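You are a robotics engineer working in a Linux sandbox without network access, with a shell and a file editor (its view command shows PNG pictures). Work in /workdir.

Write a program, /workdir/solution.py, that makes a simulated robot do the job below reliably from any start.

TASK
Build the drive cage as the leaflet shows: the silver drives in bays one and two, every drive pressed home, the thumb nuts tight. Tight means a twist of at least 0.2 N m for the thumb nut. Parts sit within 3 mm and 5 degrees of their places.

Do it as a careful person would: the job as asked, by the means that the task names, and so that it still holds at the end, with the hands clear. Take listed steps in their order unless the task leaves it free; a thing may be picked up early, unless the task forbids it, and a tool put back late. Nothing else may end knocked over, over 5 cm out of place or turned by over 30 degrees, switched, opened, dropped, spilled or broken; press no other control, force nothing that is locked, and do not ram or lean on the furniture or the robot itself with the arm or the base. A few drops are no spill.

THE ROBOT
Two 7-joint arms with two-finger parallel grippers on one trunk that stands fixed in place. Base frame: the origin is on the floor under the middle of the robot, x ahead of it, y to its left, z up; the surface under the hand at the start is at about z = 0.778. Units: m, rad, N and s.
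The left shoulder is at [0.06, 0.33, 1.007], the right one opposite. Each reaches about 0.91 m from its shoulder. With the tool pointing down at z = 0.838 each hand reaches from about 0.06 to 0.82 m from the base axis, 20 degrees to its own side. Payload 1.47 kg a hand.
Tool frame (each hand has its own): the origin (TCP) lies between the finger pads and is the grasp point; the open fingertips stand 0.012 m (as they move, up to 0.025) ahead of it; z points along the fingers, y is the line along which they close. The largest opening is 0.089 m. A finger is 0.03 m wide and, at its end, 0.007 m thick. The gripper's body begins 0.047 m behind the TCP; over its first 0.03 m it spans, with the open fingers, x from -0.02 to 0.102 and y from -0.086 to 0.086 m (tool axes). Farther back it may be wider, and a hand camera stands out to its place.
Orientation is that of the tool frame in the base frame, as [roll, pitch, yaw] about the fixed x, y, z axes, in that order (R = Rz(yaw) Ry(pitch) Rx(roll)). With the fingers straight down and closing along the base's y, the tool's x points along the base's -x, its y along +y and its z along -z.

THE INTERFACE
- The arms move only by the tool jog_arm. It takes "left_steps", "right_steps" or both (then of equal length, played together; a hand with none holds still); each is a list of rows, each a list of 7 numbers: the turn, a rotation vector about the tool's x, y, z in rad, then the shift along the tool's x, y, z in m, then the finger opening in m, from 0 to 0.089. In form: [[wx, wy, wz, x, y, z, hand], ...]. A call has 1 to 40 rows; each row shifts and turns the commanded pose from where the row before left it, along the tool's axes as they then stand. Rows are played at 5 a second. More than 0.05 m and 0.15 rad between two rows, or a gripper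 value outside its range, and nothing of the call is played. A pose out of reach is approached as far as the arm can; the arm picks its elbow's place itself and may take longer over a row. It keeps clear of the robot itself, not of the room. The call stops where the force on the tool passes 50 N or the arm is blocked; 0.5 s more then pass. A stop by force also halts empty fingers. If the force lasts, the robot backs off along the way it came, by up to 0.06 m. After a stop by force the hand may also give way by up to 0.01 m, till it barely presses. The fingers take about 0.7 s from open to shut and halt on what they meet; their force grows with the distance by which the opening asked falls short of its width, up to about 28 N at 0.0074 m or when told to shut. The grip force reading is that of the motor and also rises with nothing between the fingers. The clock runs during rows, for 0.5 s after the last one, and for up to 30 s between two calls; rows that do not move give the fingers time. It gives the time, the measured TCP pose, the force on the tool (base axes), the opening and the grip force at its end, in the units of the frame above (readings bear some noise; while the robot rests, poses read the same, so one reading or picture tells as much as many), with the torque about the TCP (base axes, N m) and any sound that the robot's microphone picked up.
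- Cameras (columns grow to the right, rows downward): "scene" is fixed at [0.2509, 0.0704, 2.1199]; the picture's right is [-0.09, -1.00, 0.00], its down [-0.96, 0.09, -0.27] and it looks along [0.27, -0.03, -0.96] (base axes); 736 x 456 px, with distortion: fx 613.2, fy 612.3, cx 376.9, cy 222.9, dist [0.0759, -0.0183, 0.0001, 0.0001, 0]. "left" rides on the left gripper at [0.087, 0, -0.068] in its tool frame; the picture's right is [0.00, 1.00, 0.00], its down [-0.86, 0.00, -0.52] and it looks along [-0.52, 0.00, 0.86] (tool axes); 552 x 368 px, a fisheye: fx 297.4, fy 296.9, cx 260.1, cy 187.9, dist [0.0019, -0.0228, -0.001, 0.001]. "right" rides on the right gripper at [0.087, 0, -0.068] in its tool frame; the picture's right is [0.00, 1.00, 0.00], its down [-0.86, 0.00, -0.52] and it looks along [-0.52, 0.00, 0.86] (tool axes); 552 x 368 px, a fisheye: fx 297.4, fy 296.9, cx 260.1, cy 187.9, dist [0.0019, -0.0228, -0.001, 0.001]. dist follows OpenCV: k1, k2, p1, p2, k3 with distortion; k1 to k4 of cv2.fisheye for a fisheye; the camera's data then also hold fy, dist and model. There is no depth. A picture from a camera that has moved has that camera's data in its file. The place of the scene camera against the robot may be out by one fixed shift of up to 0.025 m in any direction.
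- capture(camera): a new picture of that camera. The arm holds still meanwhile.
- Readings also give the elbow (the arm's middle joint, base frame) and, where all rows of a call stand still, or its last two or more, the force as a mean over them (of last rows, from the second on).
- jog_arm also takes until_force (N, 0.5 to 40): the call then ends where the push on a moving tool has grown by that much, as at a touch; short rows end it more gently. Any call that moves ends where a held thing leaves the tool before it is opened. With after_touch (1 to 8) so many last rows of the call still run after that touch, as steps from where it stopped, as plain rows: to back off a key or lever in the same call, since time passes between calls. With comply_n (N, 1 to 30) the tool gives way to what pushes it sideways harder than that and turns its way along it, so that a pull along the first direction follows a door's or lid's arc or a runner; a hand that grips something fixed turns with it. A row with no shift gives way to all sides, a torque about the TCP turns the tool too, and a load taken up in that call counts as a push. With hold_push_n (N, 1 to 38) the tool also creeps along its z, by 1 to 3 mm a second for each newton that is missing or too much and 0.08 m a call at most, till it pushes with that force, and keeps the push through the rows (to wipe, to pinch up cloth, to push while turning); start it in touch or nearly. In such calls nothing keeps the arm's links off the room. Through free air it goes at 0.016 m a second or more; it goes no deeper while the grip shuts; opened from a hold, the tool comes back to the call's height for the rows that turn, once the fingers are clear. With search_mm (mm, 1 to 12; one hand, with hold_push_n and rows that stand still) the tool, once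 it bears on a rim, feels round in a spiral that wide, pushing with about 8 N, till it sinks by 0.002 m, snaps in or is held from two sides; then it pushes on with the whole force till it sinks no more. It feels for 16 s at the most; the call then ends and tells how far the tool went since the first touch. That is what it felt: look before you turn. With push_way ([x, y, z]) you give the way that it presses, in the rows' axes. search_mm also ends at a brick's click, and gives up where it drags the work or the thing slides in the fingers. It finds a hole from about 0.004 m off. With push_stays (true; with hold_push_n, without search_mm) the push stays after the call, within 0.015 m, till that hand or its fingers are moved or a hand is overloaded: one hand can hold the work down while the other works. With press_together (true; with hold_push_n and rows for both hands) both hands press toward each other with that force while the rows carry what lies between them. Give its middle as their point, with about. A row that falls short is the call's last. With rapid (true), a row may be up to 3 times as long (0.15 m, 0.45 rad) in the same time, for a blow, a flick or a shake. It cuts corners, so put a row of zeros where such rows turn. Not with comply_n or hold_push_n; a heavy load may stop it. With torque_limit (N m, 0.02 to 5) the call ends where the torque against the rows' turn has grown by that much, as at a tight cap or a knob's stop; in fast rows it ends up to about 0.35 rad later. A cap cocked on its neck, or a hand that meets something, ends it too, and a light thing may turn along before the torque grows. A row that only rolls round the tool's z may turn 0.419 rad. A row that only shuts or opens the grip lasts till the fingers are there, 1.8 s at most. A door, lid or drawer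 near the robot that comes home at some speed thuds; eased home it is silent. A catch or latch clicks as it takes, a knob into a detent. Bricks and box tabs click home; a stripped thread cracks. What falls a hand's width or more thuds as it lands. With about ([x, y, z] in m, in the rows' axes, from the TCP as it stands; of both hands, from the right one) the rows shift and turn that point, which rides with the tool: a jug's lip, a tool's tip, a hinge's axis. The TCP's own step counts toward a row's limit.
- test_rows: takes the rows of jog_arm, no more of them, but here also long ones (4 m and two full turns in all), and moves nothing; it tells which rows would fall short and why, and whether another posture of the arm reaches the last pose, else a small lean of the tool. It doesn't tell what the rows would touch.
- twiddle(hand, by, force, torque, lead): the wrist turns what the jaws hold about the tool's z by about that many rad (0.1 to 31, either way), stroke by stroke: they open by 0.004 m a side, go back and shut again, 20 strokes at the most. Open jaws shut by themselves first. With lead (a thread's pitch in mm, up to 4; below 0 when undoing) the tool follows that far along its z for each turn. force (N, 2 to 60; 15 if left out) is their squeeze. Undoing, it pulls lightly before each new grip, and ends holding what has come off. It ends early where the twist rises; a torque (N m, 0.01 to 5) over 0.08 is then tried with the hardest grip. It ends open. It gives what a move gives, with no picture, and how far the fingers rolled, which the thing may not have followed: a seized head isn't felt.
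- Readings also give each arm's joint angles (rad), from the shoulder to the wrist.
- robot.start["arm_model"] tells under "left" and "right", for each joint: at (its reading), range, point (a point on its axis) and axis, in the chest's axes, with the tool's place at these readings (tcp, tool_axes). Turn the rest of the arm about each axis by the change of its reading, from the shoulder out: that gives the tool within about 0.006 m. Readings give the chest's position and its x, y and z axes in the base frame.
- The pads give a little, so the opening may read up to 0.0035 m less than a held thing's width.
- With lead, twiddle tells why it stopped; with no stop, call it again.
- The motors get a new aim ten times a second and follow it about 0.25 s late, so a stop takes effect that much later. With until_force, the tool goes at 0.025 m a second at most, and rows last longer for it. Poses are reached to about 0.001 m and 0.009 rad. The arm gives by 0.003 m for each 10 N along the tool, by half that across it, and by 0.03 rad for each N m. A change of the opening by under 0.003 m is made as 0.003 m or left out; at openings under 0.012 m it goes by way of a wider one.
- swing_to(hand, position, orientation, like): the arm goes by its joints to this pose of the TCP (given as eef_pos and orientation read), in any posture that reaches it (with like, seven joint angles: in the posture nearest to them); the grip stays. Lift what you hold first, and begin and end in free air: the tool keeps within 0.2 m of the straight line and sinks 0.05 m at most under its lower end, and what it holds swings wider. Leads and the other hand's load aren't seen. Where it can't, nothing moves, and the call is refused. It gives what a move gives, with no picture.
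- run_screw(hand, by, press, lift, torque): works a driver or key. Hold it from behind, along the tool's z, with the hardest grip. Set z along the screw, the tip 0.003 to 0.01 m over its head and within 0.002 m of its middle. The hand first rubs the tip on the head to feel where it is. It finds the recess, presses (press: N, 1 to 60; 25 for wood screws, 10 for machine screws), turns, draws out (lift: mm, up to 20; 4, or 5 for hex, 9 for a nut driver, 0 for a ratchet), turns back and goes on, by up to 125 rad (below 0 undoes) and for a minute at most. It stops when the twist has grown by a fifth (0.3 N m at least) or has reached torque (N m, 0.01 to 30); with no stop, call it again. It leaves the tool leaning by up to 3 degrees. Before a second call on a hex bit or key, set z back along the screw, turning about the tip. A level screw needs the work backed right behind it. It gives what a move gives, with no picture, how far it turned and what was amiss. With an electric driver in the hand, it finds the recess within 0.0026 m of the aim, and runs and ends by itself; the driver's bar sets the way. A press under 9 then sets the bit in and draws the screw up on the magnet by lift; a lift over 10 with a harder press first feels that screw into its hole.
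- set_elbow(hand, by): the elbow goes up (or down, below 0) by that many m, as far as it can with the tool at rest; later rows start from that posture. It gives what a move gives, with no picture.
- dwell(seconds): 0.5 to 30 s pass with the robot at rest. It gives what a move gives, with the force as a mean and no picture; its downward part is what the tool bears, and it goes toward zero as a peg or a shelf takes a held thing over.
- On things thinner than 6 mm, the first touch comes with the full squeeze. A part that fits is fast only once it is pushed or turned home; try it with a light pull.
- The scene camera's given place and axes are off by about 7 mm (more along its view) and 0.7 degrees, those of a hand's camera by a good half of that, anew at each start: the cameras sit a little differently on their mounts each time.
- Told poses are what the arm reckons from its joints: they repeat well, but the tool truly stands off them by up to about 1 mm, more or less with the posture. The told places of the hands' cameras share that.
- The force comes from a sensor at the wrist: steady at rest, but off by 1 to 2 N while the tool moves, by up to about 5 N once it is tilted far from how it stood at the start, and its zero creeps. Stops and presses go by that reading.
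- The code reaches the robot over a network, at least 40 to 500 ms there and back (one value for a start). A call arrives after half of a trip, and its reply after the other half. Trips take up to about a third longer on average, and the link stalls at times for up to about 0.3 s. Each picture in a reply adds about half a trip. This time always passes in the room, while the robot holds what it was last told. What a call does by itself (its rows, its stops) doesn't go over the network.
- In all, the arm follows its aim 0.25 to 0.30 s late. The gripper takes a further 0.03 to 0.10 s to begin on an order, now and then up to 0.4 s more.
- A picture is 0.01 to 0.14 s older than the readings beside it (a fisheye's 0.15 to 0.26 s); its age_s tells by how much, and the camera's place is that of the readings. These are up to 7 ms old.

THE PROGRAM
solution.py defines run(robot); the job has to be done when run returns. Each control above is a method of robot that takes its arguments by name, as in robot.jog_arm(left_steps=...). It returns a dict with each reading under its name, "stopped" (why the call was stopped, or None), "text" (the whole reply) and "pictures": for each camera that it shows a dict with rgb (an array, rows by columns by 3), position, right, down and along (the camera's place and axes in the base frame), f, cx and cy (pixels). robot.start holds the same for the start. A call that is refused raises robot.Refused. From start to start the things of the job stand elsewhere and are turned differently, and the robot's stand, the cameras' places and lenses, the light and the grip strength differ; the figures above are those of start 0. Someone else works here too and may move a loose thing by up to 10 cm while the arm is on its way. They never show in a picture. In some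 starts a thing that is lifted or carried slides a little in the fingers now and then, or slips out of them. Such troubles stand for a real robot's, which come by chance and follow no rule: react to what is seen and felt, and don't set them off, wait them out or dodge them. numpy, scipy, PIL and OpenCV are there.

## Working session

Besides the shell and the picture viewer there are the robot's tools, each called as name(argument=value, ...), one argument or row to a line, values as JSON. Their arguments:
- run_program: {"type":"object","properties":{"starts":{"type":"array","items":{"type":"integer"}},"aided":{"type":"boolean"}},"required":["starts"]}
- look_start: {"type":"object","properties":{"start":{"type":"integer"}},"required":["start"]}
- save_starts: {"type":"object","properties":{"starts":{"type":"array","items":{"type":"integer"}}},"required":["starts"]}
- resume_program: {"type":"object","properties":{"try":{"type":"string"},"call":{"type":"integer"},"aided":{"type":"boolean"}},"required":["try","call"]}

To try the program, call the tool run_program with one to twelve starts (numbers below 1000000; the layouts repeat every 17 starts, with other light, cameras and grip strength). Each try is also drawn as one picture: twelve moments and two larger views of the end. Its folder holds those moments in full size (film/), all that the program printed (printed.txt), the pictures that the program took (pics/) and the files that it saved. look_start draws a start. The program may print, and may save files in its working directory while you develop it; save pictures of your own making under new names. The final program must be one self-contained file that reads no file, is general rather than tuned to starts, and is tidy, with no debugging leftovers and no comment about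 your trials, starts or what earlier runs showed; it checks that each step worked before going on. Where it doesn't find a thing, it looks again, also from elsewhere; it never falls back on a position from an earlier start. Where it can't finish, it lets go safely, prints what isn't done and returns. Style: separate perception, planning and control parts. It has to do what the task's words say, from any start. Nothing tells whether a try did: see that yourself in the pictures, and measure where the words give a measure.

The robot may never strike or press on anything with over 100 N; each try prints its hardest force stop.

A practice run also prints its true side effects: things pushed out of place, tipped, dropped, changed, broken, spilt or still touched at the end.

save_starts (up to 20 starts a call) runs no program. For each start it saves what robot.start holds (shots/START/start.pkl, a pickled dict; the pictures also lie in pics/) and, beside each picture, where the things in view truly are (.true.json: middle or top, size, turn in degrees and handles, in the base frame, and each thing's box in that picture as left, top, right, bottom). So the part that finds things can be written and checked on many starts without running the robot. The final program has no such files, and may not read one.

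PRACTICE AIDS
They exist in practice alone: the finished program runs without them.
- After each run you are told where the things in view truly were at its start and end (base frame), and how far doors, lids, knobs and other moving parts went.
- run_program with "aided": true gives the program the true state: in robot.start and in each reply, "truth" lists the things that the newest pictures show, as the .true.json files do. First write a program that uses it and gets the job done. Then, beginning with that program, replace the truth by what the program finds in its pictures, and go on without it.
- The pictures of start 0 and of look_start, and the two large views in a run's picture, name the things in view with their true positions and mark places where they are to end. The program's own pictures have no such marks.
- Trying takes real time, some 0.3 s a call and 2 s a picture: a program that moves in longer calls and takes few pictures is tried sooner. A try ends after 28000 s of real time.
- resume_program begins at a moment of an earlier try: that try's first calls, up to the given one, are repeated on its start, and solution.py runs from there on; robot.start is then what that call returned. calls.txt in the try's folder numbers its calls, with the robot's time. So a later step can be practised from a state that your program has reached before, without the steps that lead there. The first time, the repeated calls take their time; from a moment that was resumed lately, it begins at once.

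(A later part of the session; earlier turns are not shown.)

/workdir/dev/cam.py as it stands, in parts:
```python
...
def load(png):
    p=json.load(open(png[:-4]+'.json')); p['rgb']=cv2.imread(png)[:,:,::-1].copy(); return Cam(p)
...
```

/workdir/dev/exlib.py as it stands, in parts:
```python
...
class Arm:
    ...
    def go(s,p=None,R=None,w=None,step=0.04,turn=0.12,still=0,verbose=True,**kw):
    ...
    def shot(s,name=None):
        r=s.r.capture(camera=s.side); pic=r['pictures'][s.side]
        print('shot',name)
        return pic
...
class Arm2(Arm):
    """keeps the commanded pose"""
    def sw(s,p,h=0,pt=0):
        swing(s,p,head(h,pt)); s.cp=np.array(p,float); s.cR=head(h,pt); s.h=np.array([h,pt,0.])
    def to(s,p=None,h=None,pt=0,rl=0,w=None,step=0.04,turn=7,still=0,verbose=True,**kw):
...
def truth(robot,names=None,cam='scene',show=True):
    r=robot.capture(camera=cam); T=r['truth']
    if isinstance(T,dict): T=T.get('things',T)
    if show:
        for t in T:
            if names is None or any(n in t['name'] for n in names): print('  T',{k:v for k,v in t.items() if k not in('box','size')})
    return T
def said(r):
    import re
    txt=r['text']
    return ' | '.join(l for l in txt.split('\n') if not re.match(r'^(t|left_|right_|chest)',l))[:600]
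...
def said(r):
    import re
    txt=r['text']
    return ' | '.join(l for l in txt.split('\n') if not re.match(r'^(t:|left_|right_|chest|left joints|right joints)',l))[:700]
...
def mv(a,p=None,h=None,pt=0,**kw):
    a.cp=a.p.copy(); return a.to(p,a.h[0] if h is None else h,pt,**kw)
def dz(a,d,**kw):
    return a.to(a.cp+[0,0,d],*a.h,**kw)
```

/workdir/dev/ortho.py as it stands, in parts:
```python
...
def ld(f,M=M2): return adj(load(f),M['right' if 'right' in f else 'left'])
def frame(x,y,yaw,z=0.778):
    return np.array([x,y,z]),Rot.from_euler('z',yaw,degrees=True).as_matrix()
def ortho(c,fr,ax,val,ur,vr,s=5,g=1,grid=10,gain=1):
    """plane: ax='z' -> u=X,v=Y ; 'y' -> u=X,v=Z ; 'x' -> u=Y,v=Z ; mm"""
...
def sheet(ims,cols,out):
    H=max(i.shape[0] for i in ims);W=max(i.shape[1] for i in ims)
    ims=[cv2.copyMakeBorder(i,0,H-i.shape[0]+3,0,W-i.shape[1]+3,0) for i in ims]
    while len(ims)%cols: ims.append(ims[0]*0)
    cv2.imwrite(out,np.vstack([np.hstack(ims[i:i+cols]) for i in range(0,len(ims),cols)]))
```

```bash
cd /workdir; d=$(ls -d runs/* | tail -1); echo $d; cut -c1-330 $d/printed.txt | head -14; tail -1 $d/calls.txt
```

```text
runs/017_start2
3.55 [ 0.5886 -0.0285  0.9275] [0.925, 0.562, -0.545, 1.471, 0.309, 1.19, 2.311] 0.0239 [1.  1.2 3.3] [-0.13 -0.09  0.01]  370.0 6.9
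[([0.547, 0.038, 0.843], -90.0, 0), ([0.547, 0.038, 0.908], -91.0, 0)]
-4.81 [ 0.5881 -0.0294  0.925 ] [0.309, 0.518, 0.271, 1.477, -0.141, 1.168, -2.236] 0.034 [ 0.3  0.2 -0.1] [-0.06  0.04  0.  ]  374.2 2.4
4.74 [ 0.5884 -0.03    0.9248] [0.913, 0.557, -0.525, 1.477, 0.293, 1.185, 2.244] 0.0239 [-0.5 -2.1  0.3] [-0.04  0.1   0.02]  378.2 8.2
[([0.547, 0.037, 0.843], -91.0, 0), ([0.548, 0.038, 0.908], -91.0, 0)]
-4.75 [ 0.5883 -0.0292  0.9251] [0.337, 0.513, 0.234, 1.478, -0.124, 1.164, -2.26] 0.034 [ 0.3 -0.1 -0.1] [ 0.    0.02 -0.01]  382.3 2.0
4.76 [ 0.5884 -0.0299  0.9248] [0.909, 0.557, -0.522, 1.475, 0.29, 1.187, 2.264] 0.0239 [-1.1 -2.9  1.8] [-0.12  0.07  0.01]  386.3 11.0
[([0.547, 0.037, 0.843], -91.0, 0), ([0.548, 0.038, 0.908], -91.0, 0)]
-4.76 [ 0.5883 -0.0293  0.9253] [0.328, 0.517, 0.244, 1.473, -0.12, 1.169, -2.258] 0.034 [0.2 0.1 0.1] [-0.03  0.01  0.  ]  390.4 2.4
4.76 [ 0.5884 -0.0297  0.9249] [0.904, 0.557, -0.513, 1.475, 0.284, 1.185, 2.267] 0.0239 [ 1.7 -2.   0. ] [ 0.09 -0.08 -0.01]  394.4 10.0
[([0.547, 0.037, 0.843], -91.0, 0), ([0.548, 0.038, 0.908], -91.0, 0)]
-4.76 [ 0.5879 -0.029   0.9251] [0.335, 0.517, 0.236, 1.475, -0.12, 1.169, -2.255] 0.034 [-0.2  0.6  0. ] [-0.09 -0.03 -0.02]  398.5 3.0
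4.75 [ 0.5879 -0.0301  0.9243] [0.901, 0.553, -0.508, 1.478, 0.281, 1.183, 2.26] 0.0239 [-1.4 -2.9  0.5] [-0.03 -0.08  0.02]  402.9 10.5
[([0.547, 0.037, 0.843], -91.0, 0), ([0.547, 0.038, 0.908], -91.0, 0)]
292 450.3 s capture
```

```bash
cd /workdir
python3 - <<'EOF'
import json,pickle,numpy as np
for s in range(0,17,3):
    st=pickle.load(open(f'/workdir/shots/{s}/start.pkl','rb'))
    T=json.load(open(f'/workdir/shots/{s}/pics/000_scene.true.json'))['things']
    print(s,st['chest position'],[t['foot_top_z'] for t in T if 'floor' in t['name']],st['arm_model']['right']['range'] if s==0 else '')
EOF
cat dev/exlib.py > solution.py; cat >> solution.py <<'EOF'
def run(robot):
    L=Arm2(robot,'left'); A=Arm2(robot,'right'); q=dict(verbose=False); log=open('log.txt','w')
    L.go(L.p*[1,1,0]+[0,0,1.13],**q); A.go(A.p*[1,1,0]+[0,0,1.13],**q)
    L.sw([0.45,0.25,1.10]); A.sw([0.40,-0.3,1.10])
    mv(L,[0.62,0.25,1.06],0,30,w=0,still=3,**q)
    T=truth(robot,show=False,cam='left')
    dr=[t for t in T if 'drive' in t['name']]; x0=dr[0]['centre'][0]; y0=min(t['centre'][1] for t in dr)
    jobs=[('divider',x0-0.125,y0+0.002+0.036*i,0.866,0.016) for i in range(6)]+[('drive',x0,y0+0.046*i,0.890,0.03) for i in range(5)]
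    for n,x,y,z,w in jobs:
        def rep(tag,r):
            T=truth(robot,show=False,cam='left'); c=[t for t in T if n in t['name']]
            c=min(c,key=lambda t:np.linalg.norm(np.array(t['centre'])-L.p+[0,0,.05])) if c else None
            print(n,tag,r['t'],L.p,L.width,c and (np.round((np.array(c['centre'])-L.p)*1000,1),c['yaw'],c['tilt']),said(r)[:140],file=log,flush=True)
            return L.width>0.002
        mv(L,[x,y,1.0],0,w=w,**q); mv(L,[x,y,z+0.03],0,**q); mv(L,[x,y,z],0,**q); r=dz(L,0,w=0,**q)
        if not rep('grip',r): dz(L,0.13,w=w,**q); continue
        p0=L.p.copy(); ok=True
        for tag,p in (('lift',[x,y,z+0.135]),('carry',[0.45,0.0,z+0.135]),('back',[p0[0],p0[1],z+0.135])):
            r=mv(L,p,0,still=2,**q)
            if not rep(tag,r):
                ok=False; robot.dwell(seconds=1.5); mv(L,[x,y-0.05,1.06],0,30,still=3,**q)
                print('   DROP',[(t['name'],t['centre'],t['yaw'],t['tilt']) for t in truth(robot,show=False,cam='left') if t['tilt']>3],file=log,flush=True); break
        if ok:
            mv(L,p0+[0,0,0.045],0,**q); mv(L,p0+[0,0,0.035],0,**q); r=dz(L,-0.04,step=0.01,until_force=5,**q); rep('put',r)
            dz(L,0,w=w,**q); dz(L,0.1,**q)
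EOF
```

```text
0 [0.0002, -0.0001, 1.007] [[0.778, 0.908]] [[-3.05433, 3.05433], [-2.02458, 2.05949], [-3.05433, 3.05433], [-0.05236, 3.15905], [-3.05433, 3.05433], [-1.65806, 3.10669], [-3.05433, 3.05433]]
3 [0.0, -0.0001, 1.007] [[0.778, 0.908]] 
6 [0.0, 0.0, 1.0068] [[0.778, 0.908]] 
9 [-0.0001, 0.0, 1.007] [[0.778, 0.908]] 
12 [0.0002, -0.0001, 1.0069] [[0.778, 0.908]] 
15 [0.0001, -0.0, 1.0072] [[0.778, 0.908]] 
```

run_program(
  starts=[2,19,36,4,6,7,8,9,11,13],
  aided=true,
)

```text
start 2: the program ran to its end; ended at 217 s after 188 calls; force stops 0; side effects: none; picture: runs/018_start2/film.png
truly, at the start (base frame, m): cage floor middle [0.547, 0.038, 0.843], turned -90.0 degrees; backplane middle [0.662, 0.052, 0.793], turned -87.0 degrees; grooved wall middle [0.604, -0.145, 0.837], turned -90.0 degrees; grooved wall middle [0.656, -0.145, 0.837], turned 90.0 degrees; divider middle [0.49, 0.385, 0.822], turned -90.0 degrees; divider middle [0.49, 0.349, 0.822], turned -90.0 degrees; divider middle [0.49, 0.313, 0.822], turned -90.0 degrees; divider middle [0.49, 0.277, 0.822], turned -90.0 degrees; divider middle [0.49, 0.241, 0.822], turned -90.0 degrees; divider middle [0.49, 0.205, 0.822], turned -90.0 degrees; cage cover middle [0.481, -0.18, 0.792], turned -97.0 degrees; flash drive middle [0.615, 0.249, 0.832], turned -90.0 degrees; flash drive middle [0.615, 0.387, 0.832], turned -90.0 degrees; disk drive middle [0.615, 0.203, 0.832], turned -90.0 degrees; disk drive middle [0.615, 0.295, 0.832], turned -90.0 degrees; disk drive middle [0.615, 0.341, 0.832], turned -90.0 degrees
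truly, at the end (base frame, m): cage floor middle [0.547, 0.038, 0.843], turned -90.0 degrees; backplane middle [0.662, 0.052, 0.793], turned -87.0 degrees; grooved wall middle [0.604, -0.145, 0.837], turned -90.0 degrees; grooved wall middle [0.656, -0.145, 0.837], turned 90.0 degrees; divider middle [0.49, 0.385, 0.822], turned -90.0 degrees; divider middle [0.49, 0.313, 0.822], turned -90.0 degrees; divider middle [0.49, 0.278, 0.822], turned -90.0 degrees; divider middle [0.491, 0.241, 0.822], turned -90.0 degrees; divider middle [0.491, 0.204, 0.822], turned -90.0 degrees; cage cover middle [0.481, -0.18, 0.792], turned -97.0 degrees; flash drive middle [0.615, 0.249, 0.832], turned -90.0 degrees; flash drive middle [0.514, 0.049, 0.791], turned -158.0 degrees; disk drive middle [0.616, 0.203, 0.832], turned -90.0 degrees; disk drive middle [0.616, 0.295, 0.832], turned -90.0 degrees; disk drive middle [0.615, 0.34, 0.832], turned -90.0 degrees; thumb nut middle [0.388, -0.019, 0.785], turned -176.0 degrees
swing left [0.45, 0.25, 1.1] want [ 0.2022 -0.2659  0.      1.9356 -0.      1.4719  0.2021] 0.0 got [0.197, -0.265, 0.005, 1.934, 0.0, 1.475, 0.201] [0.4498 0.2498 1.1004] [0.034, 0.335, 1.3041] None 5.7 3.17
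swing right [0.4, -0.3, 1.1] want [ 0.0876 -0.4554  0.      2.0955  0.0001  1.5016  0.0877] 0.0 got [0.079, -0.457, 0.009, 2.098, 0.0, 1.499, 0.084] [ 0.3997 -0.3004  1.0997] [-0.0219, -0.3358, 1.2931] None 9.4 3.67

start 19: the program ran to its end; ended at 239 s after 193 calls; force stops 0; side effects: none; picture: runs/018_start19/film.png
truly, at the start (base frame, m): cage floor middle [0.547, 0.038, 0.843], turned -90.0 degrees; backplane middle [0.662, 0.052, 0.793], turned -87.0 degrees; grooved wall middle [0.604, -0.145, 0.837], turned -90.0 degrees; grooved wall middle [0.656, -0.145, 0.837], turned 90.0 degrees; divider middle [0.49, 0.385, 0.822], turned -90.0 degrees; divider middle [0.49, 0.349, 0.822], turned -90.0 degrees; divider middle [0.49, 0.313, 0.822], turned -90.0 degrees; divider middle [0.49, 0.277, 0.822], turned -90.0 degrees; divider middle [0.49, 0.241, 0.822], turned -90.0 degrees; divider middle [0.49, 0.205, 0.822], turned -90.0 degrees; cage cover middle [0.481, -0.18, 0.792], turned -97.0 degrees; flash drive middle [0.615, 0.249, 0.832], turned -90.0 degrees; flash drive middle [0.615, 0.387, 0.832], turned -90.0 degrees; disk drive middle [0.615, 0.203, 0.832], turned -90.0 degrees; disk drive middle [0.615, 0.295, 0.832], turned -90.0 degrees; disk drive middle [0.615, 0.341, 0.832], turned -90.0 degrees
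truly, at the end (base frame, m): cage floor middle [0.547, 0.038, 0.843], turned -90.0 degrees; backplane middle [0.662, 0.052, 0.793], turned -87.0 degrees; grooved wall middle [0.604, -0.145, 0.837], turned -90.0 degrees; grooved wall middle [0.656, -0.145, 0.837], turned 90.0 degrees; divider middle [0.49, 0.386, 0.822], turned -90.0 degrees; divider middle [0.49, 0.35, 0.822], turned -90.0 degrees; divider middle [0.491, 0.313, 0.822], turned -90.0 degrees; divider middle [0.49, 0.276, 0.822], turned -90.0 degrees; divider middle [0.491, 0.241, 0.822], turned -90.0 degrees; divider middle [0.49, 0.205, 0.822], turned -90.0 degrees; cage cover middle [0.481, -0.18, 0.792], turned -97.0 degrees; flash drive middle [0.615, 0.249, 0.832], turned -90.0 degrees; flash drive middle [0.615, 0.387, 0.832], turned -90.0 degrees; disk drive middle [0.616, 0.203, 0.832], turned -90.0 degrees; disk drive middle [0.616, 0.295, 0.832], turned -90.0 degrees; disk drive middle [0.614, 0.341, 0.832], turned -90.0 degrees
swing left [0.45, 0.25, 1.1] want [ 0.2022 -0.2659  0.      1.9353 -0.      1.4722  0.202 ] 0.0 got [0.161, -0.269, 0.035, 1.939, 0.01, 1.47, 0.192] [0.4498 0.2502 1.0998] [0.0331, 0.3331, 1.3031] None 6.0 2.97
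swing right [0.4, -0.3, 1.1] want [ 0.0884 -0.4557  0.      2.0956  0.      1.5018  0.0883] 0.0 got [0.072, -0.459, 0.01, 2.1, 0.005, 1.496, 0.082] [ 0.4003 -0.3002  1.0995] [-0.0222, -0.3351, 1.2929] None 9.7 3.33

start 36: the program ran to its end; ended at 216 s after 188 calls; force stops 0; side effects: none; picture: runs/018_start36/film.png
truly, at the start (base frame, m): cage floor middle [0.547, 0.038, 0.843], turned -90.0 degrees; backplane middle [0.662, 0.052, 0.793], turned -87.0 degrees; grooved wall middle [0.604, -0.145, 0.837], turned -90.0 degrees; grooved wall middle [0.656, -0.145, 0.837], turned 90.0 degrees; divider middle [0.49, 0.385, 0.822], turned -90.0 degrees; divider middle [0.49, 0.349, 0.822], turned -90.0 degrees; divider middle [0.49, 0.313, 0.822], turned -90.0 degrees; divider middle [0.49, 0.277, 0.822], turned -90.0 degrees; divider middle [0.49, 0.241, 0.822], turned -90.0 degrees; divider middle [0.49, 0.205, 0.822], turned -90.0 degrees; cage cover middle [0.481, -0.18, 0.792], turned -97.0 degrees; flash drive middle [0.615, 0.249, 0.832], turned -90.0 degrees; flash drive middle [0.615, 0.387, 0.832], turned -90.0 degrees; disk drive middle [0.615, 0.203, 0.832], turned -90.0 degrees; disk drive middle [0.615, 0.295, 0.832], turned -90.0 degrees; disk drive middle [0.615, 0.341, 0.832], turned -90.0 degrees
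truly, at the end (base frame, m): cage floor middle [0.547, 0.038, 0.843], turned -90.0 degrees; backplane middle [0.662, 0.052, 0.793], turned -87.0 degrees; grooved wall middle [0.604, -0.145, 0.837], turned -90.0 degrees; grooved wall middle [0.656, -0.145, 0.837], turned 90.0 degrees; divider middle [0.491, 0.386, 0.822], turned -90.0 degrees; divider middle [0.491, 0.348, 0.822], turned -90.0 degrees; divider middle [0.491, 0.314, 0.822], turned -90.0 degrees; divider middle [0.491, 0.277, 0.822], turned -90.0 degrees; divider middle [0.489, 0.24, 0.822], turned -90.0 degrees; divider middle [0.49, 0.206, 0.822], turned -90.0 degrees; cage cover middle [0.481, -0.18, 0.792], turned -97.0 degrees; flash drive middle [0.615, 0.249, 0.832], turned -90.0 degrees; flash drive middle [0.397, 0.063, 0.813], turned -86.0 degrees; disk drive middle [0.615, 0.203, 0.832], turned -90.0 degrees; disk drive middle [0.615, 0.295, 0.832], turned -90.0 degrees; disk drive middle [0.615, 0.341, 0.832], turned -90.0 degrees
swing left [0.45, 0.25, 1.1] want [ 0.2021 -0.2659  0.      1.9362  0.0001  1.4713  0.2023] 0.0 got [0.185, -0.26, 0.016, 1.929, 0.003, 1.478, 0.197] [0.4501 0.2498 1.1003] [0.0359, 0.334, 1.304] None 5.5 3.68
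swing right [0.4, -0.3, 1.1] want [ 0.0886 -0.4556  0.      2.0965  0.0001  1.5008  0.0885] 0.0 got [0.058, -0.452, 0.021, 2.094, 0.012, 1.504, 0.073] [ 0.4    -0.3001  1.0995] [-0.0209, -0.3341, 1.293] None 9.2 4.11

start 4: the program ran to its end; ended at 238 s after 193 calls; force stops 0; side effects: none; picture: runs/018_start4/film.png
truly, at the start (base frame, m): cage floor middle [0.506, 0.078, 0.843], turned 6.0 degrees; backplane middle [0.66, 0.049, 0.793], turned -79.0 degrees; grooved wall middle [0.604, -0.145, 0.837], turned -90.0 degrees; grooved wall middle [0.656, -0.145, 0.837], turned 90.0 degrees; divider middle [0.49, 0.385, 0.822], turned -90.0 degrees; divider middle [0.49, 0.349, 0.822], turned -90.0 degrees; divider middle [0.49, 0.313, 0.822], turned -90.0 degrees; divider middle [0.49, 0.277, 0.822], turned -90.0 degrees; divider middle [0.49, 0.241, 0.822], turned -90.0 degrees; divider middle [0.49, 0.205, 0.822], turned -90.0 degrees; cage cover middle [0.504, -0.192, 0.792], turned -81.0 degrees; flash drive middle [0.615, 0.249, 0.832], turned -90.0 degrees; flash drive middle [0.615, 0.387, 0.832], turned -90.0 degrees; disk drive middle [0.615, 0.203, 0.832], turned -90.0 degrees; disk drive middle [0.615, 0.295, 0.832], turned -90.0 degrees; disk drive middle [0.615, 0.341, 0.832], turned -90.0 degrees
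truly, at the end (base frame, m): cage floor middle [0.506, 0.078, 0.843], turned 6.0 degrees; backplane middle [0.66, 0.049, 0.793], turned -79.0 degrees; grooved wall middle [0.604, -0.145, 0.837], turned -90.0 degrees; grooved wall middle [0.656, -0.145, 0.837], turned 90.0 degrees; divider middle [0.49, 0.385, 0.822], turned -90.0 degrees; divider middle [0.49, 0.349, 0.822], turned -90.0 degrees; divider middle [0.491, 0.314, 0.822], turned -90.0 degrees; divider middle [0.49, 0.277, 0.822], turned -90.0 degrees; divider middle [0.491, 0.241, 0.822], turned -90.0 degrees; divider middle [0.491, 0.205, 0.822], turned -90.0 degrees; cage cover middle [0.504, -0.192, 0.792], turned -81.0 degrees; flash drive middle [0.616, 0.248, 0.832], turned -90.0 degrees; flash drive middle [0.615, 0.386, 0.832], turned -90.0 degrees; disk drive middle [0.615, 0.202, 0.832], turned -90.0 degrees; disk drive middle [0.615, 0.294, 0.832], turned -90.0 degrees; disk drive middle [0.616, 0.34, 0.832], turned -90.0 degrees
swing left [0.45, 0.25, 1.1] want [ 0.2023 -0.267   0.      1.9368  0.0001  1.4717  0.2022] 0.0 got [0.204, -0.267, -0.003, 1.936, 0.002, 1.471, 0.201] [0.4503 0.2502 1.1001] [0.0341, 0.3359, 1.303] None 6.0 2.61
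swing right [0.4, -0.3, 1.1] want [ 0.0884 -0.4561  0.      2.0965  0.0001  1.5014  0.0884] 0.0 got [0.066, -0.457, 0.019, 2.098, 0.005, 1.497, 0.079] [ 0.4002 -0.2998  1.0996] [-0.0221, -0.3341, 1.293] None 9.8 3.54

start 6: the program ran to its end; ended at 211 s after 183 calls; force stops 0; side effects: none; picture: runs/018_start6/film.png
truly, at the start (base frame, m): cage floor middle [0.39, 0.059, 0.843], turned 96.0 degrees; backplane middle [0.655, 0.06, 0.793], turned -90.0 degrees; grooved wall middle [0.604, -0.145, 0.837], turned -90.0 degrees; grooved wall middle [0.656, -0.145, 0.837], turned 90.0 degrees; divider middle [0.49, 0.385, 0.822], turned -90.0 degrees; divider middle [0.49, 0.349, 0.822], turned -90.0 degrees; divider middle [0.49, 0.313, 0.822], turned -90.0 degrees; divider middle [0.49, 0.277, 0.822], turned -90.0 degrees; divider middle [0.49, 0.241, 0.822], turned -90.0 degrees; divider middle [0.49, 0.205, 0.822], turned -90.0 degrees; cage cover middle [0.426, -0.133, 0.792], turned -2.0 degrees; flash drive middle [0.615, 0.249, 0.832], turned -90.0 degrees; flash drive middle [0.615, 0.387, 0.832], turned -90.0 degrees; disk drive middle [0.615, 0.203, 0.832], turned -90.0 degrees; disk drive middle [0.615, 0.295, 0.832], turned -90.0 degrees; disk drive middle [0.615, 0.341, 0.832], turned -90.0 degrees
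truly, at the end (base frame, m): cage floor middle [0.39, 0.059, 0.843], turned 96.0 degrees; backplane middle [0.655, 0.06, 0.793], turned -90.0 degrees; grooved wall middle [0.604, -0.145, 0.837], turned -90.0 degrees; grooved wall middle [0.656, -0.145, 0.837], turned 90.0 degrees; divider middle [0.49, 0.385, 0.822], turned -90.0 degrees; divider middle [0.471, 0.056, 0.785], turned -174.0 degrees; divider middle [0.491, 0.313, 0.822], turned -90.0 degrees; divider middle [0.491, 0.276, 0.822], turned -90.0 degrees; divider middle [0.49, 0.24, 0.822], turned -90.0 degrees; divider middle [0.45, 0.054, 0.785], turned 6.0 degrees; cage cover middle [0.426, -0.133, 0.792], turned -2.0 degrees; flash drive middle [0.614, 0.249, 0.832], turned -90.0 degrees; flash drive middle [0.616, 0.386, 0.832], turned -90.0 degrees; disk drive middle [0.616, 0.203, 0.832], turned -90.0 degrees; disk drive middle [0.616, 0.295, 0.832], turned -90.0 degrees; disk drive middle [0.616, 0.34, 0.832], turned -90.0 degrees
swing left [0.45, 0.25, 1.1] want [ 0.2027 -0.2656  0.      1.9348  0.      1.4723  0.2026] 0.0 got [0.19, -0.262, 0.01, 1.93, 0.002, 1.478, 0.197] [0.4503 0.2496 1.1003] [0.0349, 0.3342, 1.3039] None 5.7 2.31
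swing right [0.4, -0.3, 1.1] want [ 0.088  -0.4558  0.      2.0953 -0.0001  1.5021  0.0881] 0.0 got [0.103, -0.457, -0.012, 2.096, -0.002, 1.501, 0.093] [ 0.3998 -0.2998  1.1004] [-0.022, -0.3389, 1.293] None 9.4 2.94

start 7: the program ran to its end; ended at 237 s after 183 calls; force stops 0; side effects: none; picture: runs/018_start7/film.png
truly, at the start (base frame, m): cage floor middle [0.469, 0.056, 0.843], turned 4.0 degrees; backplane middle [0.652, 0.024, 0.793], turned -85.0 degrees; grooved wall middle [0.604, -0.195, 0.837], turned -90.0 degrees; grooved wall middle [0.656, -0.195, 0.837], turned 90.0 degrees; divider middle [0.49, 0.335, 0.822], turned -90.0 degrees; divider middle [0.49, 0.299, 0.822], turned -90.0 degrees; divider middle [0.49, 0.263, 0.822], turned -90.0 degrees; divider middle [0.49, 0.227, 0.822], turned -90.0 degrees; divider middle [0.49, 0.191, 0.822], turned -90.0 degrees; divider middle [0.49, 0.155, 0.822], turned -90.0 degrees; cage cover middle [0.353, -0.216, 0.792], turned 133.0 degrees; flash drive middle [0.615, 0.199, 0.832], turned -90.0 degrees; flash drive middle [0.615, 0.337, 0.832], turned -90.0 degrees; disk drive middle [0.615, 0.153, 0.832], turned -90.0 degrees; disk drive middle [0.615, 0.245, 0.832], turned -90.0 degrees; disk drive middle [0.615, 0.291, 0.832], turned -90.0 degrees
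truly, at the end (base frame, m): cage floor middle [0.469, 0.056, 0.843], turned 4.0 degrees; backplane middle [0.652, 0.024, 0.793], turned -85.0 degrees; grooved wall middle [0.604, -0.195, 0.837], turned -90.0 degrees; grooved wall middle [0.656, -0.195, 0.837], turned 90.0 degrees; divider middle [0.49, 0.335, 0.822], turned -90.0 degrees; divider middle [0.49, 0.299, 0.822], turned -90.0 degrees; divider middle [0.49, 0.262, 0.822], turned -90.0 degrees; divider middle [0.49, 0.227, 0.822], turned -90.0 degrees; divider middle [0.466, 0.016, 0.785], turned -89.0 degrees; divider middle [0.491, 0.155, 0.822], turned -90.0 degrees; cage cover middle [0.353, -0.216, 0.792], turned 133.0 degrees; flash drive middle [0.616, 0.199, 0.832], turned -90.0 degrees; flash drive middle [0.616, 0.337, 0.832], turned -90.0 degrees; disk drive middle [0.616, 0.154, 0.832], turned -90.0 degrees; disk drive middle [0.447, 0.08, 0.798], turned -5.0 degrees; disk drive middle [0.616, 0.291, 0.832], turned -90.0 degrees
swing left [0.45, 0.25, 1.1] want [ 0.2022 -0.2659  0.      1.9354 -0.0001  1.4721  0.2021] 0.0 got [0.192, -0.265, 0.009, 1.936, 0.002, 1.473, 0.201] [0.45   0.2502 1.0997] [0.0341, 0.3349, 1.3039] None 5.6 2.42
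swing right [0.4, -0.3, 1.1] want [ 0.0879 -0.4559  0.      2.0958 -0.0001  1.5018  0.0879] 0.0 got [0.073, -0.454, 0.009, 2.094, 0.007, 1.503, 0.08] [ 0.4003 -0.3002  1.0999] [-0.0211, -0.335, 1.293] None 9.4 3.14

start 8: the program ran to its end; ended at 196 s after 174 calls; force stops 0; side effects: none; picture: runs/018_start8/film.png
truly, at the start (base frame, m): cage floor middle [0.488, 0.025, 0.843], turned -71.0 degrees; backplane middle [0.655, 0.003, 0.793], turned -92.0 degrees; grooved wall middle [0.604, -0.195, 0.837], turned -90.0 degrees; grooved wall middle [0.656, -0.195, 0.837], turned 90.0 degrees; divider middle [0.49, 0.335, 0.822], turned -90.0 degrees; divider middle [0.49, 0.299, 0.822], turned -90.0 degrees; divider middle [0.49, 0.263, 0.822], turned -90.0 degrees; divider middle [0.49, 0.227, 0.822], turned -90.0 degrees; divider middle [0.49, 0.191, 0.822], turned -90.0 degrees; divider middle [0.49, 0.155, 0.822], turned -90.0 degrees; cage cover middle [0.346, -0.16, 0.792], turned 8.0 degrees; flash drive middle [0.615, 0.199, 0.832], turned -90.0 degrees; flash drive middle [0.615, 0.337, 0.832], turned -90.0 degrees; disk drive middle [0.615, 0.153, 0.832], turned -90.0 degrees; disk drive middle [0.615, 0.245, 0.832], turned -90.0 degrees; disk drive middle [0.615, 0.291, 0.832], turned -90.0 degrees
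truly, at the end (base frame, m): cage floor middle [0.488, 0.025, 0.843], turned -71.0 degrees; backplane middle [0.655, 0.003, 0.793], turned -92.0 degrees; grooved wall middle [0.604, -0.195, 0.837], turned -90.0 degrees; grooved wall middle [0.656, -0.195, 0.837], turned 90.0 degrees; divider middle [0.49, 0.335, 0.822], turned -90.0 degrees; divider middle [0.49, 0.299, 0.822], turned -90.0 degrees; divider middle [0.49, 0.263, 0.822], turned -90.0 degrees; divider middle [0.489, 0.226, 0.822], turned -90.0 degrees; divider middle [0.49, 0.19, 0.822], turned -90.0 degrees; divider middle [0.446, -0.007, 0.785], turned 34.0 degrees; cage cover middle [0.346, -0.16, 0.792], turned 8.0 degrees; flash drive middle [0.616, 0.199, 0.832], turned -90.0 degrees; flash drive middle [0.616, 0.338, 0.832], turned -90.0 degrees; disk drive middle [0.615, 0.153, 0.832], turned -90.0 degrees; disk drive middle [0.615, 0.244, 0.832], turned -90.0 degrees; disk drive middle [0.615, 0.291, 0.832], turned -90.0 degrees
swing left [0.45, 0.25, 1.1] want [ 0.2021 -0.2658  0.      1.9356  0.      1.4719  0.2021] 0.0 got [0.204, -0.265, -0.002, 1.936, -0.002, 1.471, 0.206] [0.4503 0.2501 1.1001] [0.0338, 0.335, 1.304] None 5.6 2.19
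swing right [0.4, -0.3, 1.1] want [ 0.0884 -0.4553  0.      2.0955 -0.0001  1.5014  0.0883] 0.0 got [0.051, -0.456, 0.026, 2.096, 0.014, 1.499, 0.075] [ 0.4001 -0.3001  1.0999] [-0.0221, -0.3331, 1.2931] None 9.3 2.61

start 9: the program ran to its end; ended at 241 s after 188 calls; force stops 0; side effects: none; picture: runs/018_start9/film.png
truly, at the start (base frame, m): cage floor middle [0.523, 0.045, 0.843], turned 170.0 degrees; backplane middle [0.662, 0.045, 0.793], turned -88.0 degrees; grooved wall middle [0.604, -0.145, 0.837], turned -90.0 degrees; grooved wall middle [0.656, -0.145, 0.837], turned 90.0 degrees; divider middle [0.49, 0.385, 0.822], turned -90.0 degrees; divider middle [0.49, 0.349, 0.822], turned -90.0 degrees; divider middle [0.49, 0.313, 0.822], turned -90.0 degrees; divider middle [0.49, 0.277, 0.822], turned -90.0 degrees; divider middle [0.49, 0.241, 0.822], turned -90.0 degrees; divider middle [0.49, 0.205, 0.822], turned -90.0 degrees; cage cover middle [0.438, -0.196, 0.792], turned 78.0 degrees; flash drive middle [0.615, 0.249, 0.832], turned -90.0 degrees; flash drive middle [0.615, 0.387, 0.832], turned -90.0 degrees; disk drive middle [0.615, 0.203, 0.832], turned -90.0 degrees; disk drive middle [0.615, 0.295, 0.832], turned -90.0 degrees; disk drive middle [0.615, 0.341, 0.832], turned -90.0 degrees
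truly, at the end (base frame, m): cage floor middle [0.523, 0.045, 0.843], turned 170.0 degrees; backplane middle [0.662, 0.045, 0.793], turned -88.0 degrees; grooved wall middle [0.604, -0.145, 0.837], turned -90.0 degrees; grooved wall middle [0.656, -0.145, 0.837], turned 90.0 degrees; divider middle [0.491, 0.385, 0.822], turned -90.0 degrees; divider middle [0.49, 0.349, 0.822], turned -90.0 degrees; divider middle [0.49, 0.312, 0.822], turned -90.0 degrees; divider middle [0.491, 0.277, 0.822], turned -90.0 degrees; divider middle [0.491, 0.242, 0.822], turned -90.0 degrees; divider middle [0.491, 0.205, 0.822], turned -90.0 degrees; cage cover middle [0.438, -0.196, 0.792], turned 78.0 degrees; flash drive middle [0.615, 0.249, 0.832], turned -90.0 degrees; flash drive middle [0.615, 0.387, 0.832], turned -90.0 degrees; disk drive middle [0.616, 0.203, 0.832], turned -90.0 degrees; disk drive middle [0.615, 0.295, 0.832], turned -90.0 degrees; disk drive middle [0.517, 0.136, 0.828], turned -90.0 degrees
swing left [0.45, 0.25, 1.1] want [ 0.2022 -0.2653  0.      1.9351  0.      1.472   0.2023] 0.0 got [0.211, -0.267, -0.007, 1.937, -0.005, 1.47, 0.206] [0.4503 0.2504 1.0998] [0.0341, 0.336, 1.303] None 6.4 2.91
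swing right [0.4, -0.3, 1.1] want [ 0.0878 -0.455   0.      2.0955 -0.      1.5012  0.0877] 0.0 got [0.065, -0.459, 0.017, 2.1, 0.009, 1.497, 0.08] [ 0.3997 -0.2998  1.0998] [-0.023, -0.3339, 1.2929] None 10.3 3.68

start 11: the program ran to its end; ended at 228 s after 193 calls; force stops 0; side effects: none; picture: runs/018_start11/film.png
truly, at the start (base frame, m): cage floor middle [0.394, -0.065, 0.843], turned 177.0 degrees; backplane middle [0.656, -0.028, 0.793], turned -74.0 degrees; grooved wall middle [0.604, -0.245, 0.837], turned -90.0 degrees; grooved wall middle [0.656, -0.245, 0.837], turned 90.0 degrees; divider middle [0.49, 0.285, 0.822], turned -90.0 degrees; divider middle [0.49, 0.249, 0.822], turned -90.0 degrees; divider middle [0.49, 0.213, 0.822], turned -90.0 degrees; divider middle [0.49, 0.177, 0.822], turned -90.0 degrees; divider middle [0.49, 0.141, 0.822], turned -90.0 degrees; divider middle [0.49, 0.105, 0.822], turned -90.0 degrees; cage cover middle [0.447, -0.269, 0.792], turned 10.0 degrees; flash drive middle [0.615, 0.149, 0.832], turned -90.0 degrees; flash drive middle [0.615, 0.287, 0.832], turned -90.0 degrees; disk drive middle [0.615, 0.103, 0.832], turned -90.0 degrees; disk drive middle [0.615, 0.195, 0.832], turned -90.0 degrees; disk drive middle [0.615, 0.241, 0.832], turned -90.0 degrees
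truly, at the end (base frame, m): cage floor middle [0.394, -0.065, 0.843], turned 177.0 degrees; backplane middle [0.656, -0.028, 0.793], turned -74.0 degrees; grooved wall middle [0.604, -0.245, 0.837], turned -90.0 degrees; grooved wall middle [0.656, -0.245, 0.837], turned 90.0 degrees; divider middle [0.491, 0.284, 0.822], turned -90.0 degrees; divider middle [0.491, 0.25, 0.822], turned -90.0 degrees; divider middle [0.49, 0.214, 0.822], turned -90.0 degrees; divider middle [0.49, 0.176, 0.822], turned -90.0 degrees; divider middle [0.49, 0.142, 0.822], turned -90.0 degrees; divider middle [0.49, 0.104, 0.822], turned -90.0 degrees; cage cover middle [0.447, -0.269, 0.792], turned 10.0 degrees; flash drive middle [0.615, 0.149, 0.832], turned -90.0 degrees; flash drive middle [0.616, 0.287, 0.832], turned -90.0 degrees; disk drive middle [0.616, 0.103, 0.832], turned -90.0 degrees; disk drive middle [0.616, 0.194, 0.832], turned -90.0 degrees; disk drive middle [0.615, 0.241, 0.832], turned -90.0 degrees
swing left [0.45, 0.25, 1.1] want [ 0.2027 -0.2659  0.      1.9356 -0.      1.4718  0.2027] 0.0 got [0.202, -0.265, 0.0, 1.934, 0.0, 1.473, 0.204] [0.4501 0.2503 1.1004] [0.035, 0.3349, 1.304] None 5.7 3.38
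swing right [0.4, -0.3, 1.1] want [ 0.0878 -0.4547  0.      2.0949  0.      1.5013  0.0879] 0.0 got [0.105, -0.454, -0.012, 2.094, -0.005, 1.501, 0.094] [ 0.4004 -0.2998  1.0999] [-0.0211, -0.3391, 1.293] None 9.3 4.81

start 13: the program ran to its end; ended at 230 s after 188 calls; force stops 0; side effects: none; picture: runs/018_start13/film.png
truly, at the start (base frame, m): cage floor middle [0.375, -0.051, 0.843], turned -60.0 degrees; backplane middle [0.657, 0.013, 0.793], turned -100.0 degrees; grooved wall middle [0.604, -0.195, 0.837], turned -90.0 degrees; grooved wall middle [0.656, -0.195, 0.837], turned 90.0 degrees; divider middle [0.49, 0.335, 0.822], turned -90.0 degrees; divider middle [0.49, 0.299, 0.822], turned -90.0 degrees; divider middle [0.49, 0.263, 0.822], turned -90.0 degrees; divider middle [0.49, 0.227, 0.822], turned -90.0 degrees; divider middle [0.49, 0.191, 0.822], turned -90.0 degrees; divider middle [0.49, 0.155, 0.822], turned -90.0 degrees; cage cover middle [0.538, -0.474, 0.792], turned -73.0 degrees; flash drive middle [0.615, 0.199, 0.832], turned -90.0 degrees; flash drive middle [0.615, 0.337, 0.832], turned -90.0 degrees; disk drive middle [0.615, 0.153, 0.832], turned -90.0 degrees; disk drive middle [0.615, 0.245, 0.832], turned -90.0 degrees; disk drive middle [0.615, 0.291, 0.832], turned -90.0 degrees
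truly, at the end (base frame, m): cage floor middle [0.375, -0.051, 0.843], turned -60.0 degrees; backplane middle [0.657, 0.013, 0.793], turned -100.0 degrees; grooved wall middle [0.604, -0.195, 0.837], turned -90.0 degrees; grooved wall middle [0.656, -0.195, 0.837], turned 90.0 degrees; divider middle [0.49, 0.335, 0.822], turned -90.0 degrees; divider middle [0.49, 0.3, 0.822], turned -90.0 degrees; divider middle [0.491, 0.264, 0.822], turned -90.0 degrees; divider middle [0.49, 0.227, 0.822], turned -90.0 degrees; divider middle [0.491, 0.191, 0.822], turned -90.0 degrees; divider middle [0.49, 0.155, 0.822], turned -90.0 degrees; cage cover middle [0.538, -0.474, 0.792], turned -73.0 degrees; flash drive middle [0.615, 0.198, 0.832], turned -90.0 degrees; flash drive middle [0.615, 0.337, 0.832], turned -90.0 degrees; disk drive middle [0.615, 0.153, 0.832], turned -90.0 degrees; disk drive middle [0.615, 0.244, 0.832], turned -90.0 degrees; disk drive middle [0.489, 0.066, 0.828], turned -90.0 degrees
swing left [0.45, 0.25, 1.1] want [ 0.2025 -0.2662  0.      1.9365 -0.0001  1.4713  0.2024] 0.0 got [0.192, -0.265, 0.009, 1.936, 0.003, 1.473, 0.201] [0.4497 0.2496 1.1001] [0.0339, 0.3348, 1.303] None 5.4 2.62
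swing right [0.4, -0.3, 1.1] want [ 0.0878 -0.4559  0.      2.0966  0.      1.5009  0.0879] 0.0 got [0.065, -0.456, 0.016, 2.094, 0.01, 1.503, 0.077] [ 0.3998 -0.3003  1.1001] [-0.022, -0.3342, 1.2928] None 9.1 3.57
```

```bash
cd /workdir; cat > dev/sl.py <<'EOF'
import sys,re,glob,numpy as np
for d in sorted(glob.glob(sys.argv[1])):
    print(d); k=0; prev=None
    for l in open(d+'/log.txt'):
        if 'DROP' in l: print('     ',l.strip()[:200]); continue
        m=re.match(r'(\w+) (\w+) ([\d.]+) \[(.*?)\] ([\d.-]+) (.*)',l); n,tag,t,p,w,rest=m.groups()
        mm=re.match(r'\(array\(\[(.*?)\]\), (.*?), (.*?)\)(.*)',rest)
        if tag=='grip': k+=1; t0=float(t); prev=None
        if not mm: print('  ',k,n,tag,round(float(t)-t0,1),p,w,rest[:100]); continue
        v=np.array([float(x) for x in mm.group(1).split(',')]); a=np.array([float(mm.group(2)),float(mm.group(3))])
        if prev is not None and (np.abs(v-prev[0]).max()>1.6 or np.abs(a-prev[1]).max()>1 or float(w)<0.002): print('  ',k,n,tag,round(float(t)-t0,1),p,w,'d',np.round(v-prev[0],1),a,mm.group(4)[:70] if tag!='put' else '')
        prev=(v,a)
EOF
python3 dev/sl.py 'runs/018_*'
```

```text
runs/018_start11
runs/018_start13
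   9 drive lift 2.2 0.6153 0.2449 1.0244 0.0148 d [-0.8  0.2 -6.7] [-90.   1.]  
   10 drive carry 4.7 0.4538 0.0059 1.026  0.0 d [  36.2   63.3 -140.7] [-90.   2.]  heard: thud | stopped in row 9 (left hand): the held thing left the t
      DROP []
runs/018_start19
   3 divider put 12.8 0.4903 0.2772 0.8694 0.0029 d [-0.4 -0.6 -4.3] [-90.   0.] 
runs/018_start2
   3 divider lift 1.9 0.4899 0.2775 1.0013 0.0029 d [ 0.  -0.5 -5.4] [-90.   1.]  
   5 divider lift 1.9 0.4899 0.3496 1.0009 0.0029 d [ 0.9 -0.3 -5.1] [-90.   1.]  
   8 drive put 11.7 0.6143 0.2484 0.8979 0.0148 d [-0.4 -0.7 -8.1] [-90.   0.] 
   11 drive carry 5.0  0.4507 -0.001   1.0255 0.0 d [  65.8   19.9 -147.6] [-93.  92.]  heard: thud | stopped in row 13 (left hand): the held thing left the 
      DROP [('flash drive', [0.514, 0.049, 0.791], -158.0, 90)]
runs/018_start36
   4 divider carry 4.6 0.4504 0.0001 1.0021 0.0027 d [ 0.4  0.1 -3.9] [-90.   0.]  
   11 drive carry 5.0 0.4523 0.0011 1.0258 0.0 d [ -55.8   62.7 -155.2] [-86.  90.]  heard: thud | stopped in row 12 (left hand): the held thing left the 
      DROP [('flash drive', [0.397, 0.063, 0.813], -86.0, 90)]
runs/018_start4
runs/018_start6
   1 divider carry 4.0  0.4506 -0.0007  1.0006 0.0 d [  -3.5   61.8 -171.3] [ 5. 90.]  heard: thud | stopped in row 8 (left hand): the held thing left the t
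      DROP [('divider', [0.448, 0.061, 0.785], 6.0, 91)]
   5 divider carry 4.4 0.4518 0.0109 1.0005 0.0 d [  -2.9   43.3 -171.2] [ 6. 91.]  heard: thud | stopped in row 9 (left hand): the held thing left the t
      DROP [('divider', [0.471, 0.056, 0.785], -174.0, 90), ('divider', [0.45, 0.054, 0.785], 6.0, 91)]
runs/018_start7
   2 divider carry 4.5 0.4497 0.0008 1.0006 0.0 d [  16.    15.8 -171.5] [91. 90.]  heard: thud | stopped in row 6 (left hand): the held thing left the t
      DROP [('divider', [0.466, 0.017, 0.785], 91.0, 90)]
   7 drive back 7.7 0.6152 0.1542 1.026  0.015 d [-0.4  0.4 -5. ] [-90.   0.]  
   9 drive carry 4.7 0.462  0.0189 1.0249 0.0 d [ -16.8   62.1 -167.1] [17. 85.]  heard: thud | stopped in row 8 (left hand): the held thing left the t
      DROP [('divider', [0.466, 0.016, 0.785], -89.0, 90), ('disk drive', [0.447, 0.08, 0.798], -5.0, 87)]
runs/018_start8
   1 divider carry 3.8 0.4501 0.0001 1.0012 0.0 d [  -3.5   -7.  -169.1] [19. 86.]  heard: thud | stopped in row 7 (left hand): the held thing left the t
      DROP [('divider', [0.446, -0.007, 0.785], 34.0, 90)]
   3 divider lift 1.2 0.4889 0.227  0.9829 0.0 d [   0.    -1.3 -116.9] [-90.   1.]  stopped in row 4 (left hand): the held thing left the tool; the comma
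      DROP [('divider', [0.446, -0.007, 0.785], 34.0, 90)]
   10 drive lift 1.6 0.6146 0.2906 1.0041 0.0 d [  -1.8   -1.1 -109.8] [-90.   5.]  stopped in row 4 (left hand): the held thing left the tool; the comma
      DROP [('divider', [0.446, -0.007, 0.785], 34.0, 90), ('disk drive', [0.612, 0.29, 0.836], -90.0, 5)]
runs/018_start9
   2 divider back 7.8 0.49   0.2409 1.0007 0.0027 d [ 0.8  0.1 -4.2] [-90.   0.]  
   10 drive carry 4.8 0.4873 0.0753 1.0253 0.0 d [  29.    61.9 -139.1] [-90.   1.]  heard: thud | stopped in row 8 (left hand): the held thing left the t
      DROP []
```

```bash
cd /workdir
python3 - <<'EOF'
import sys; sys.path.insert(0,'dev')
from ortho import *
M=pickle.load(open('dev/mount2.pkl','rb'))
ims=[]
c=ld('runs/012_start2/pics/176_left.png',M); c2=ld('runs/012_start2/pics/186_left.png',M); c3=ld('runs/012_start2/pics/179_left.png',M)
c4=ld('runs/014_start2/pics/232_right.png',M); c5=ld('runs/010_start2/pics/081_right.png',M); c6=ld('runs/010_start2/pics/096_left.png',M)
ims.append(ortho(c2,frame(.49,.295,-90),'z',24,(-130,130),(-60,60),s=3.2,g=.6,grid=20))
ims.append(ortho(c3,frame(.615,.295,-90),'z',29,(-130,130),(-60,60),s=3.2,g=.6,grid=20))
ims.append(ortho(c6,frame(.49,.295,-90),'z',24,(-130,130),(-60,60),s=3.2,g=.6,grid=20))
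ims.append(ortho(c5,frame(.63,-.145,-90),'z',29,(-130,130),(-60,60),s=3.2,g=.6,grid=20))
ims.append(ortho(ld('runs/010_start2/pics/086_right.png',M),frame(.662,.052,-90),'z',10,(-130,130),(-60,60),s=3.2,g=.6,grid=20))
ims.append(ortho(c4,frame(.63,-.145,-90),'z',29,(-130,130),(-60,60),s=3.2,g=.6,grid=20))
sheet(ims,2,'pics/m.png')
EOF
```

```text
(no output)
```

View /workdir/pics/m.png

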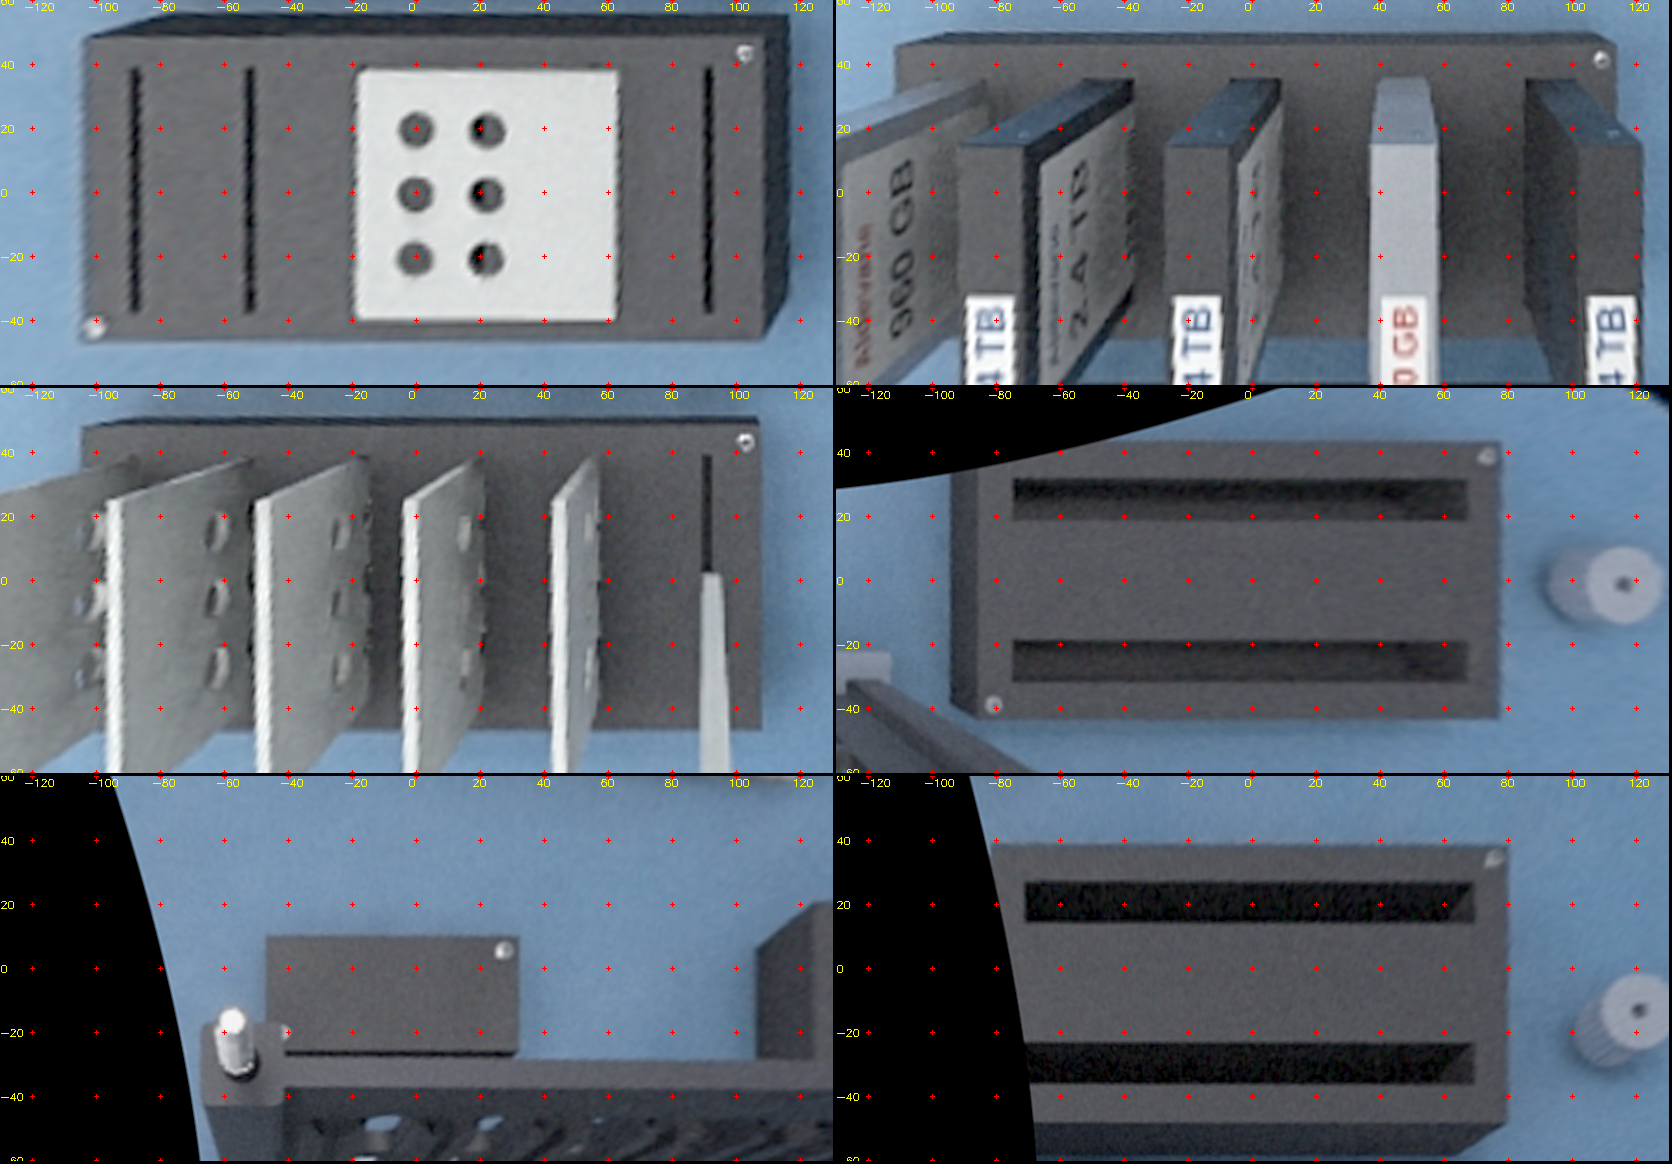

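```bash
cd /workdir
cat dev/exlib.py > solution.py; cat >> solution.py <<'EOF'
def run(robot):
    L=Arm2(robot,'left'); A=Arm2(robot,'right'); q=dict(verbose=False); log=open('log.txt','w')
    L.go(L.p*[1,1,0]+[0,0,1.13],**q); A.go(A.p*[1,1,0]+[0,0,1.13],**q)
    L.sw([0.42,0.15,1.0]); A.sw([0.42,-0.25,1.08],-90)
    A.to([0.42,-0.16,1.0],-90,-55,w=0.089,still=3,**q)
    for h,w in ((0,0.089),(0,0.0),(90,0.0),(90,0.02),(90,0.05),(90,0.076),(90,0.089),(-90,0.089)):
        L.to([0.42,0.12,1.0],h,w=w,still=4,**q); A.shot(); L.shot(); print(h,w,L.p,L.last['left_orientation'],L.width,L.q,file=log)
    L.to([0.42,0.12,1.0],0,w=0.03,**q); L.to([0.42,0.22,0.90],0,still=3,**q); A.shot(); print(L.p,L.last['left_orientation'],L.width,L.q,file=log)
EOF
```

```text
(no output)
```

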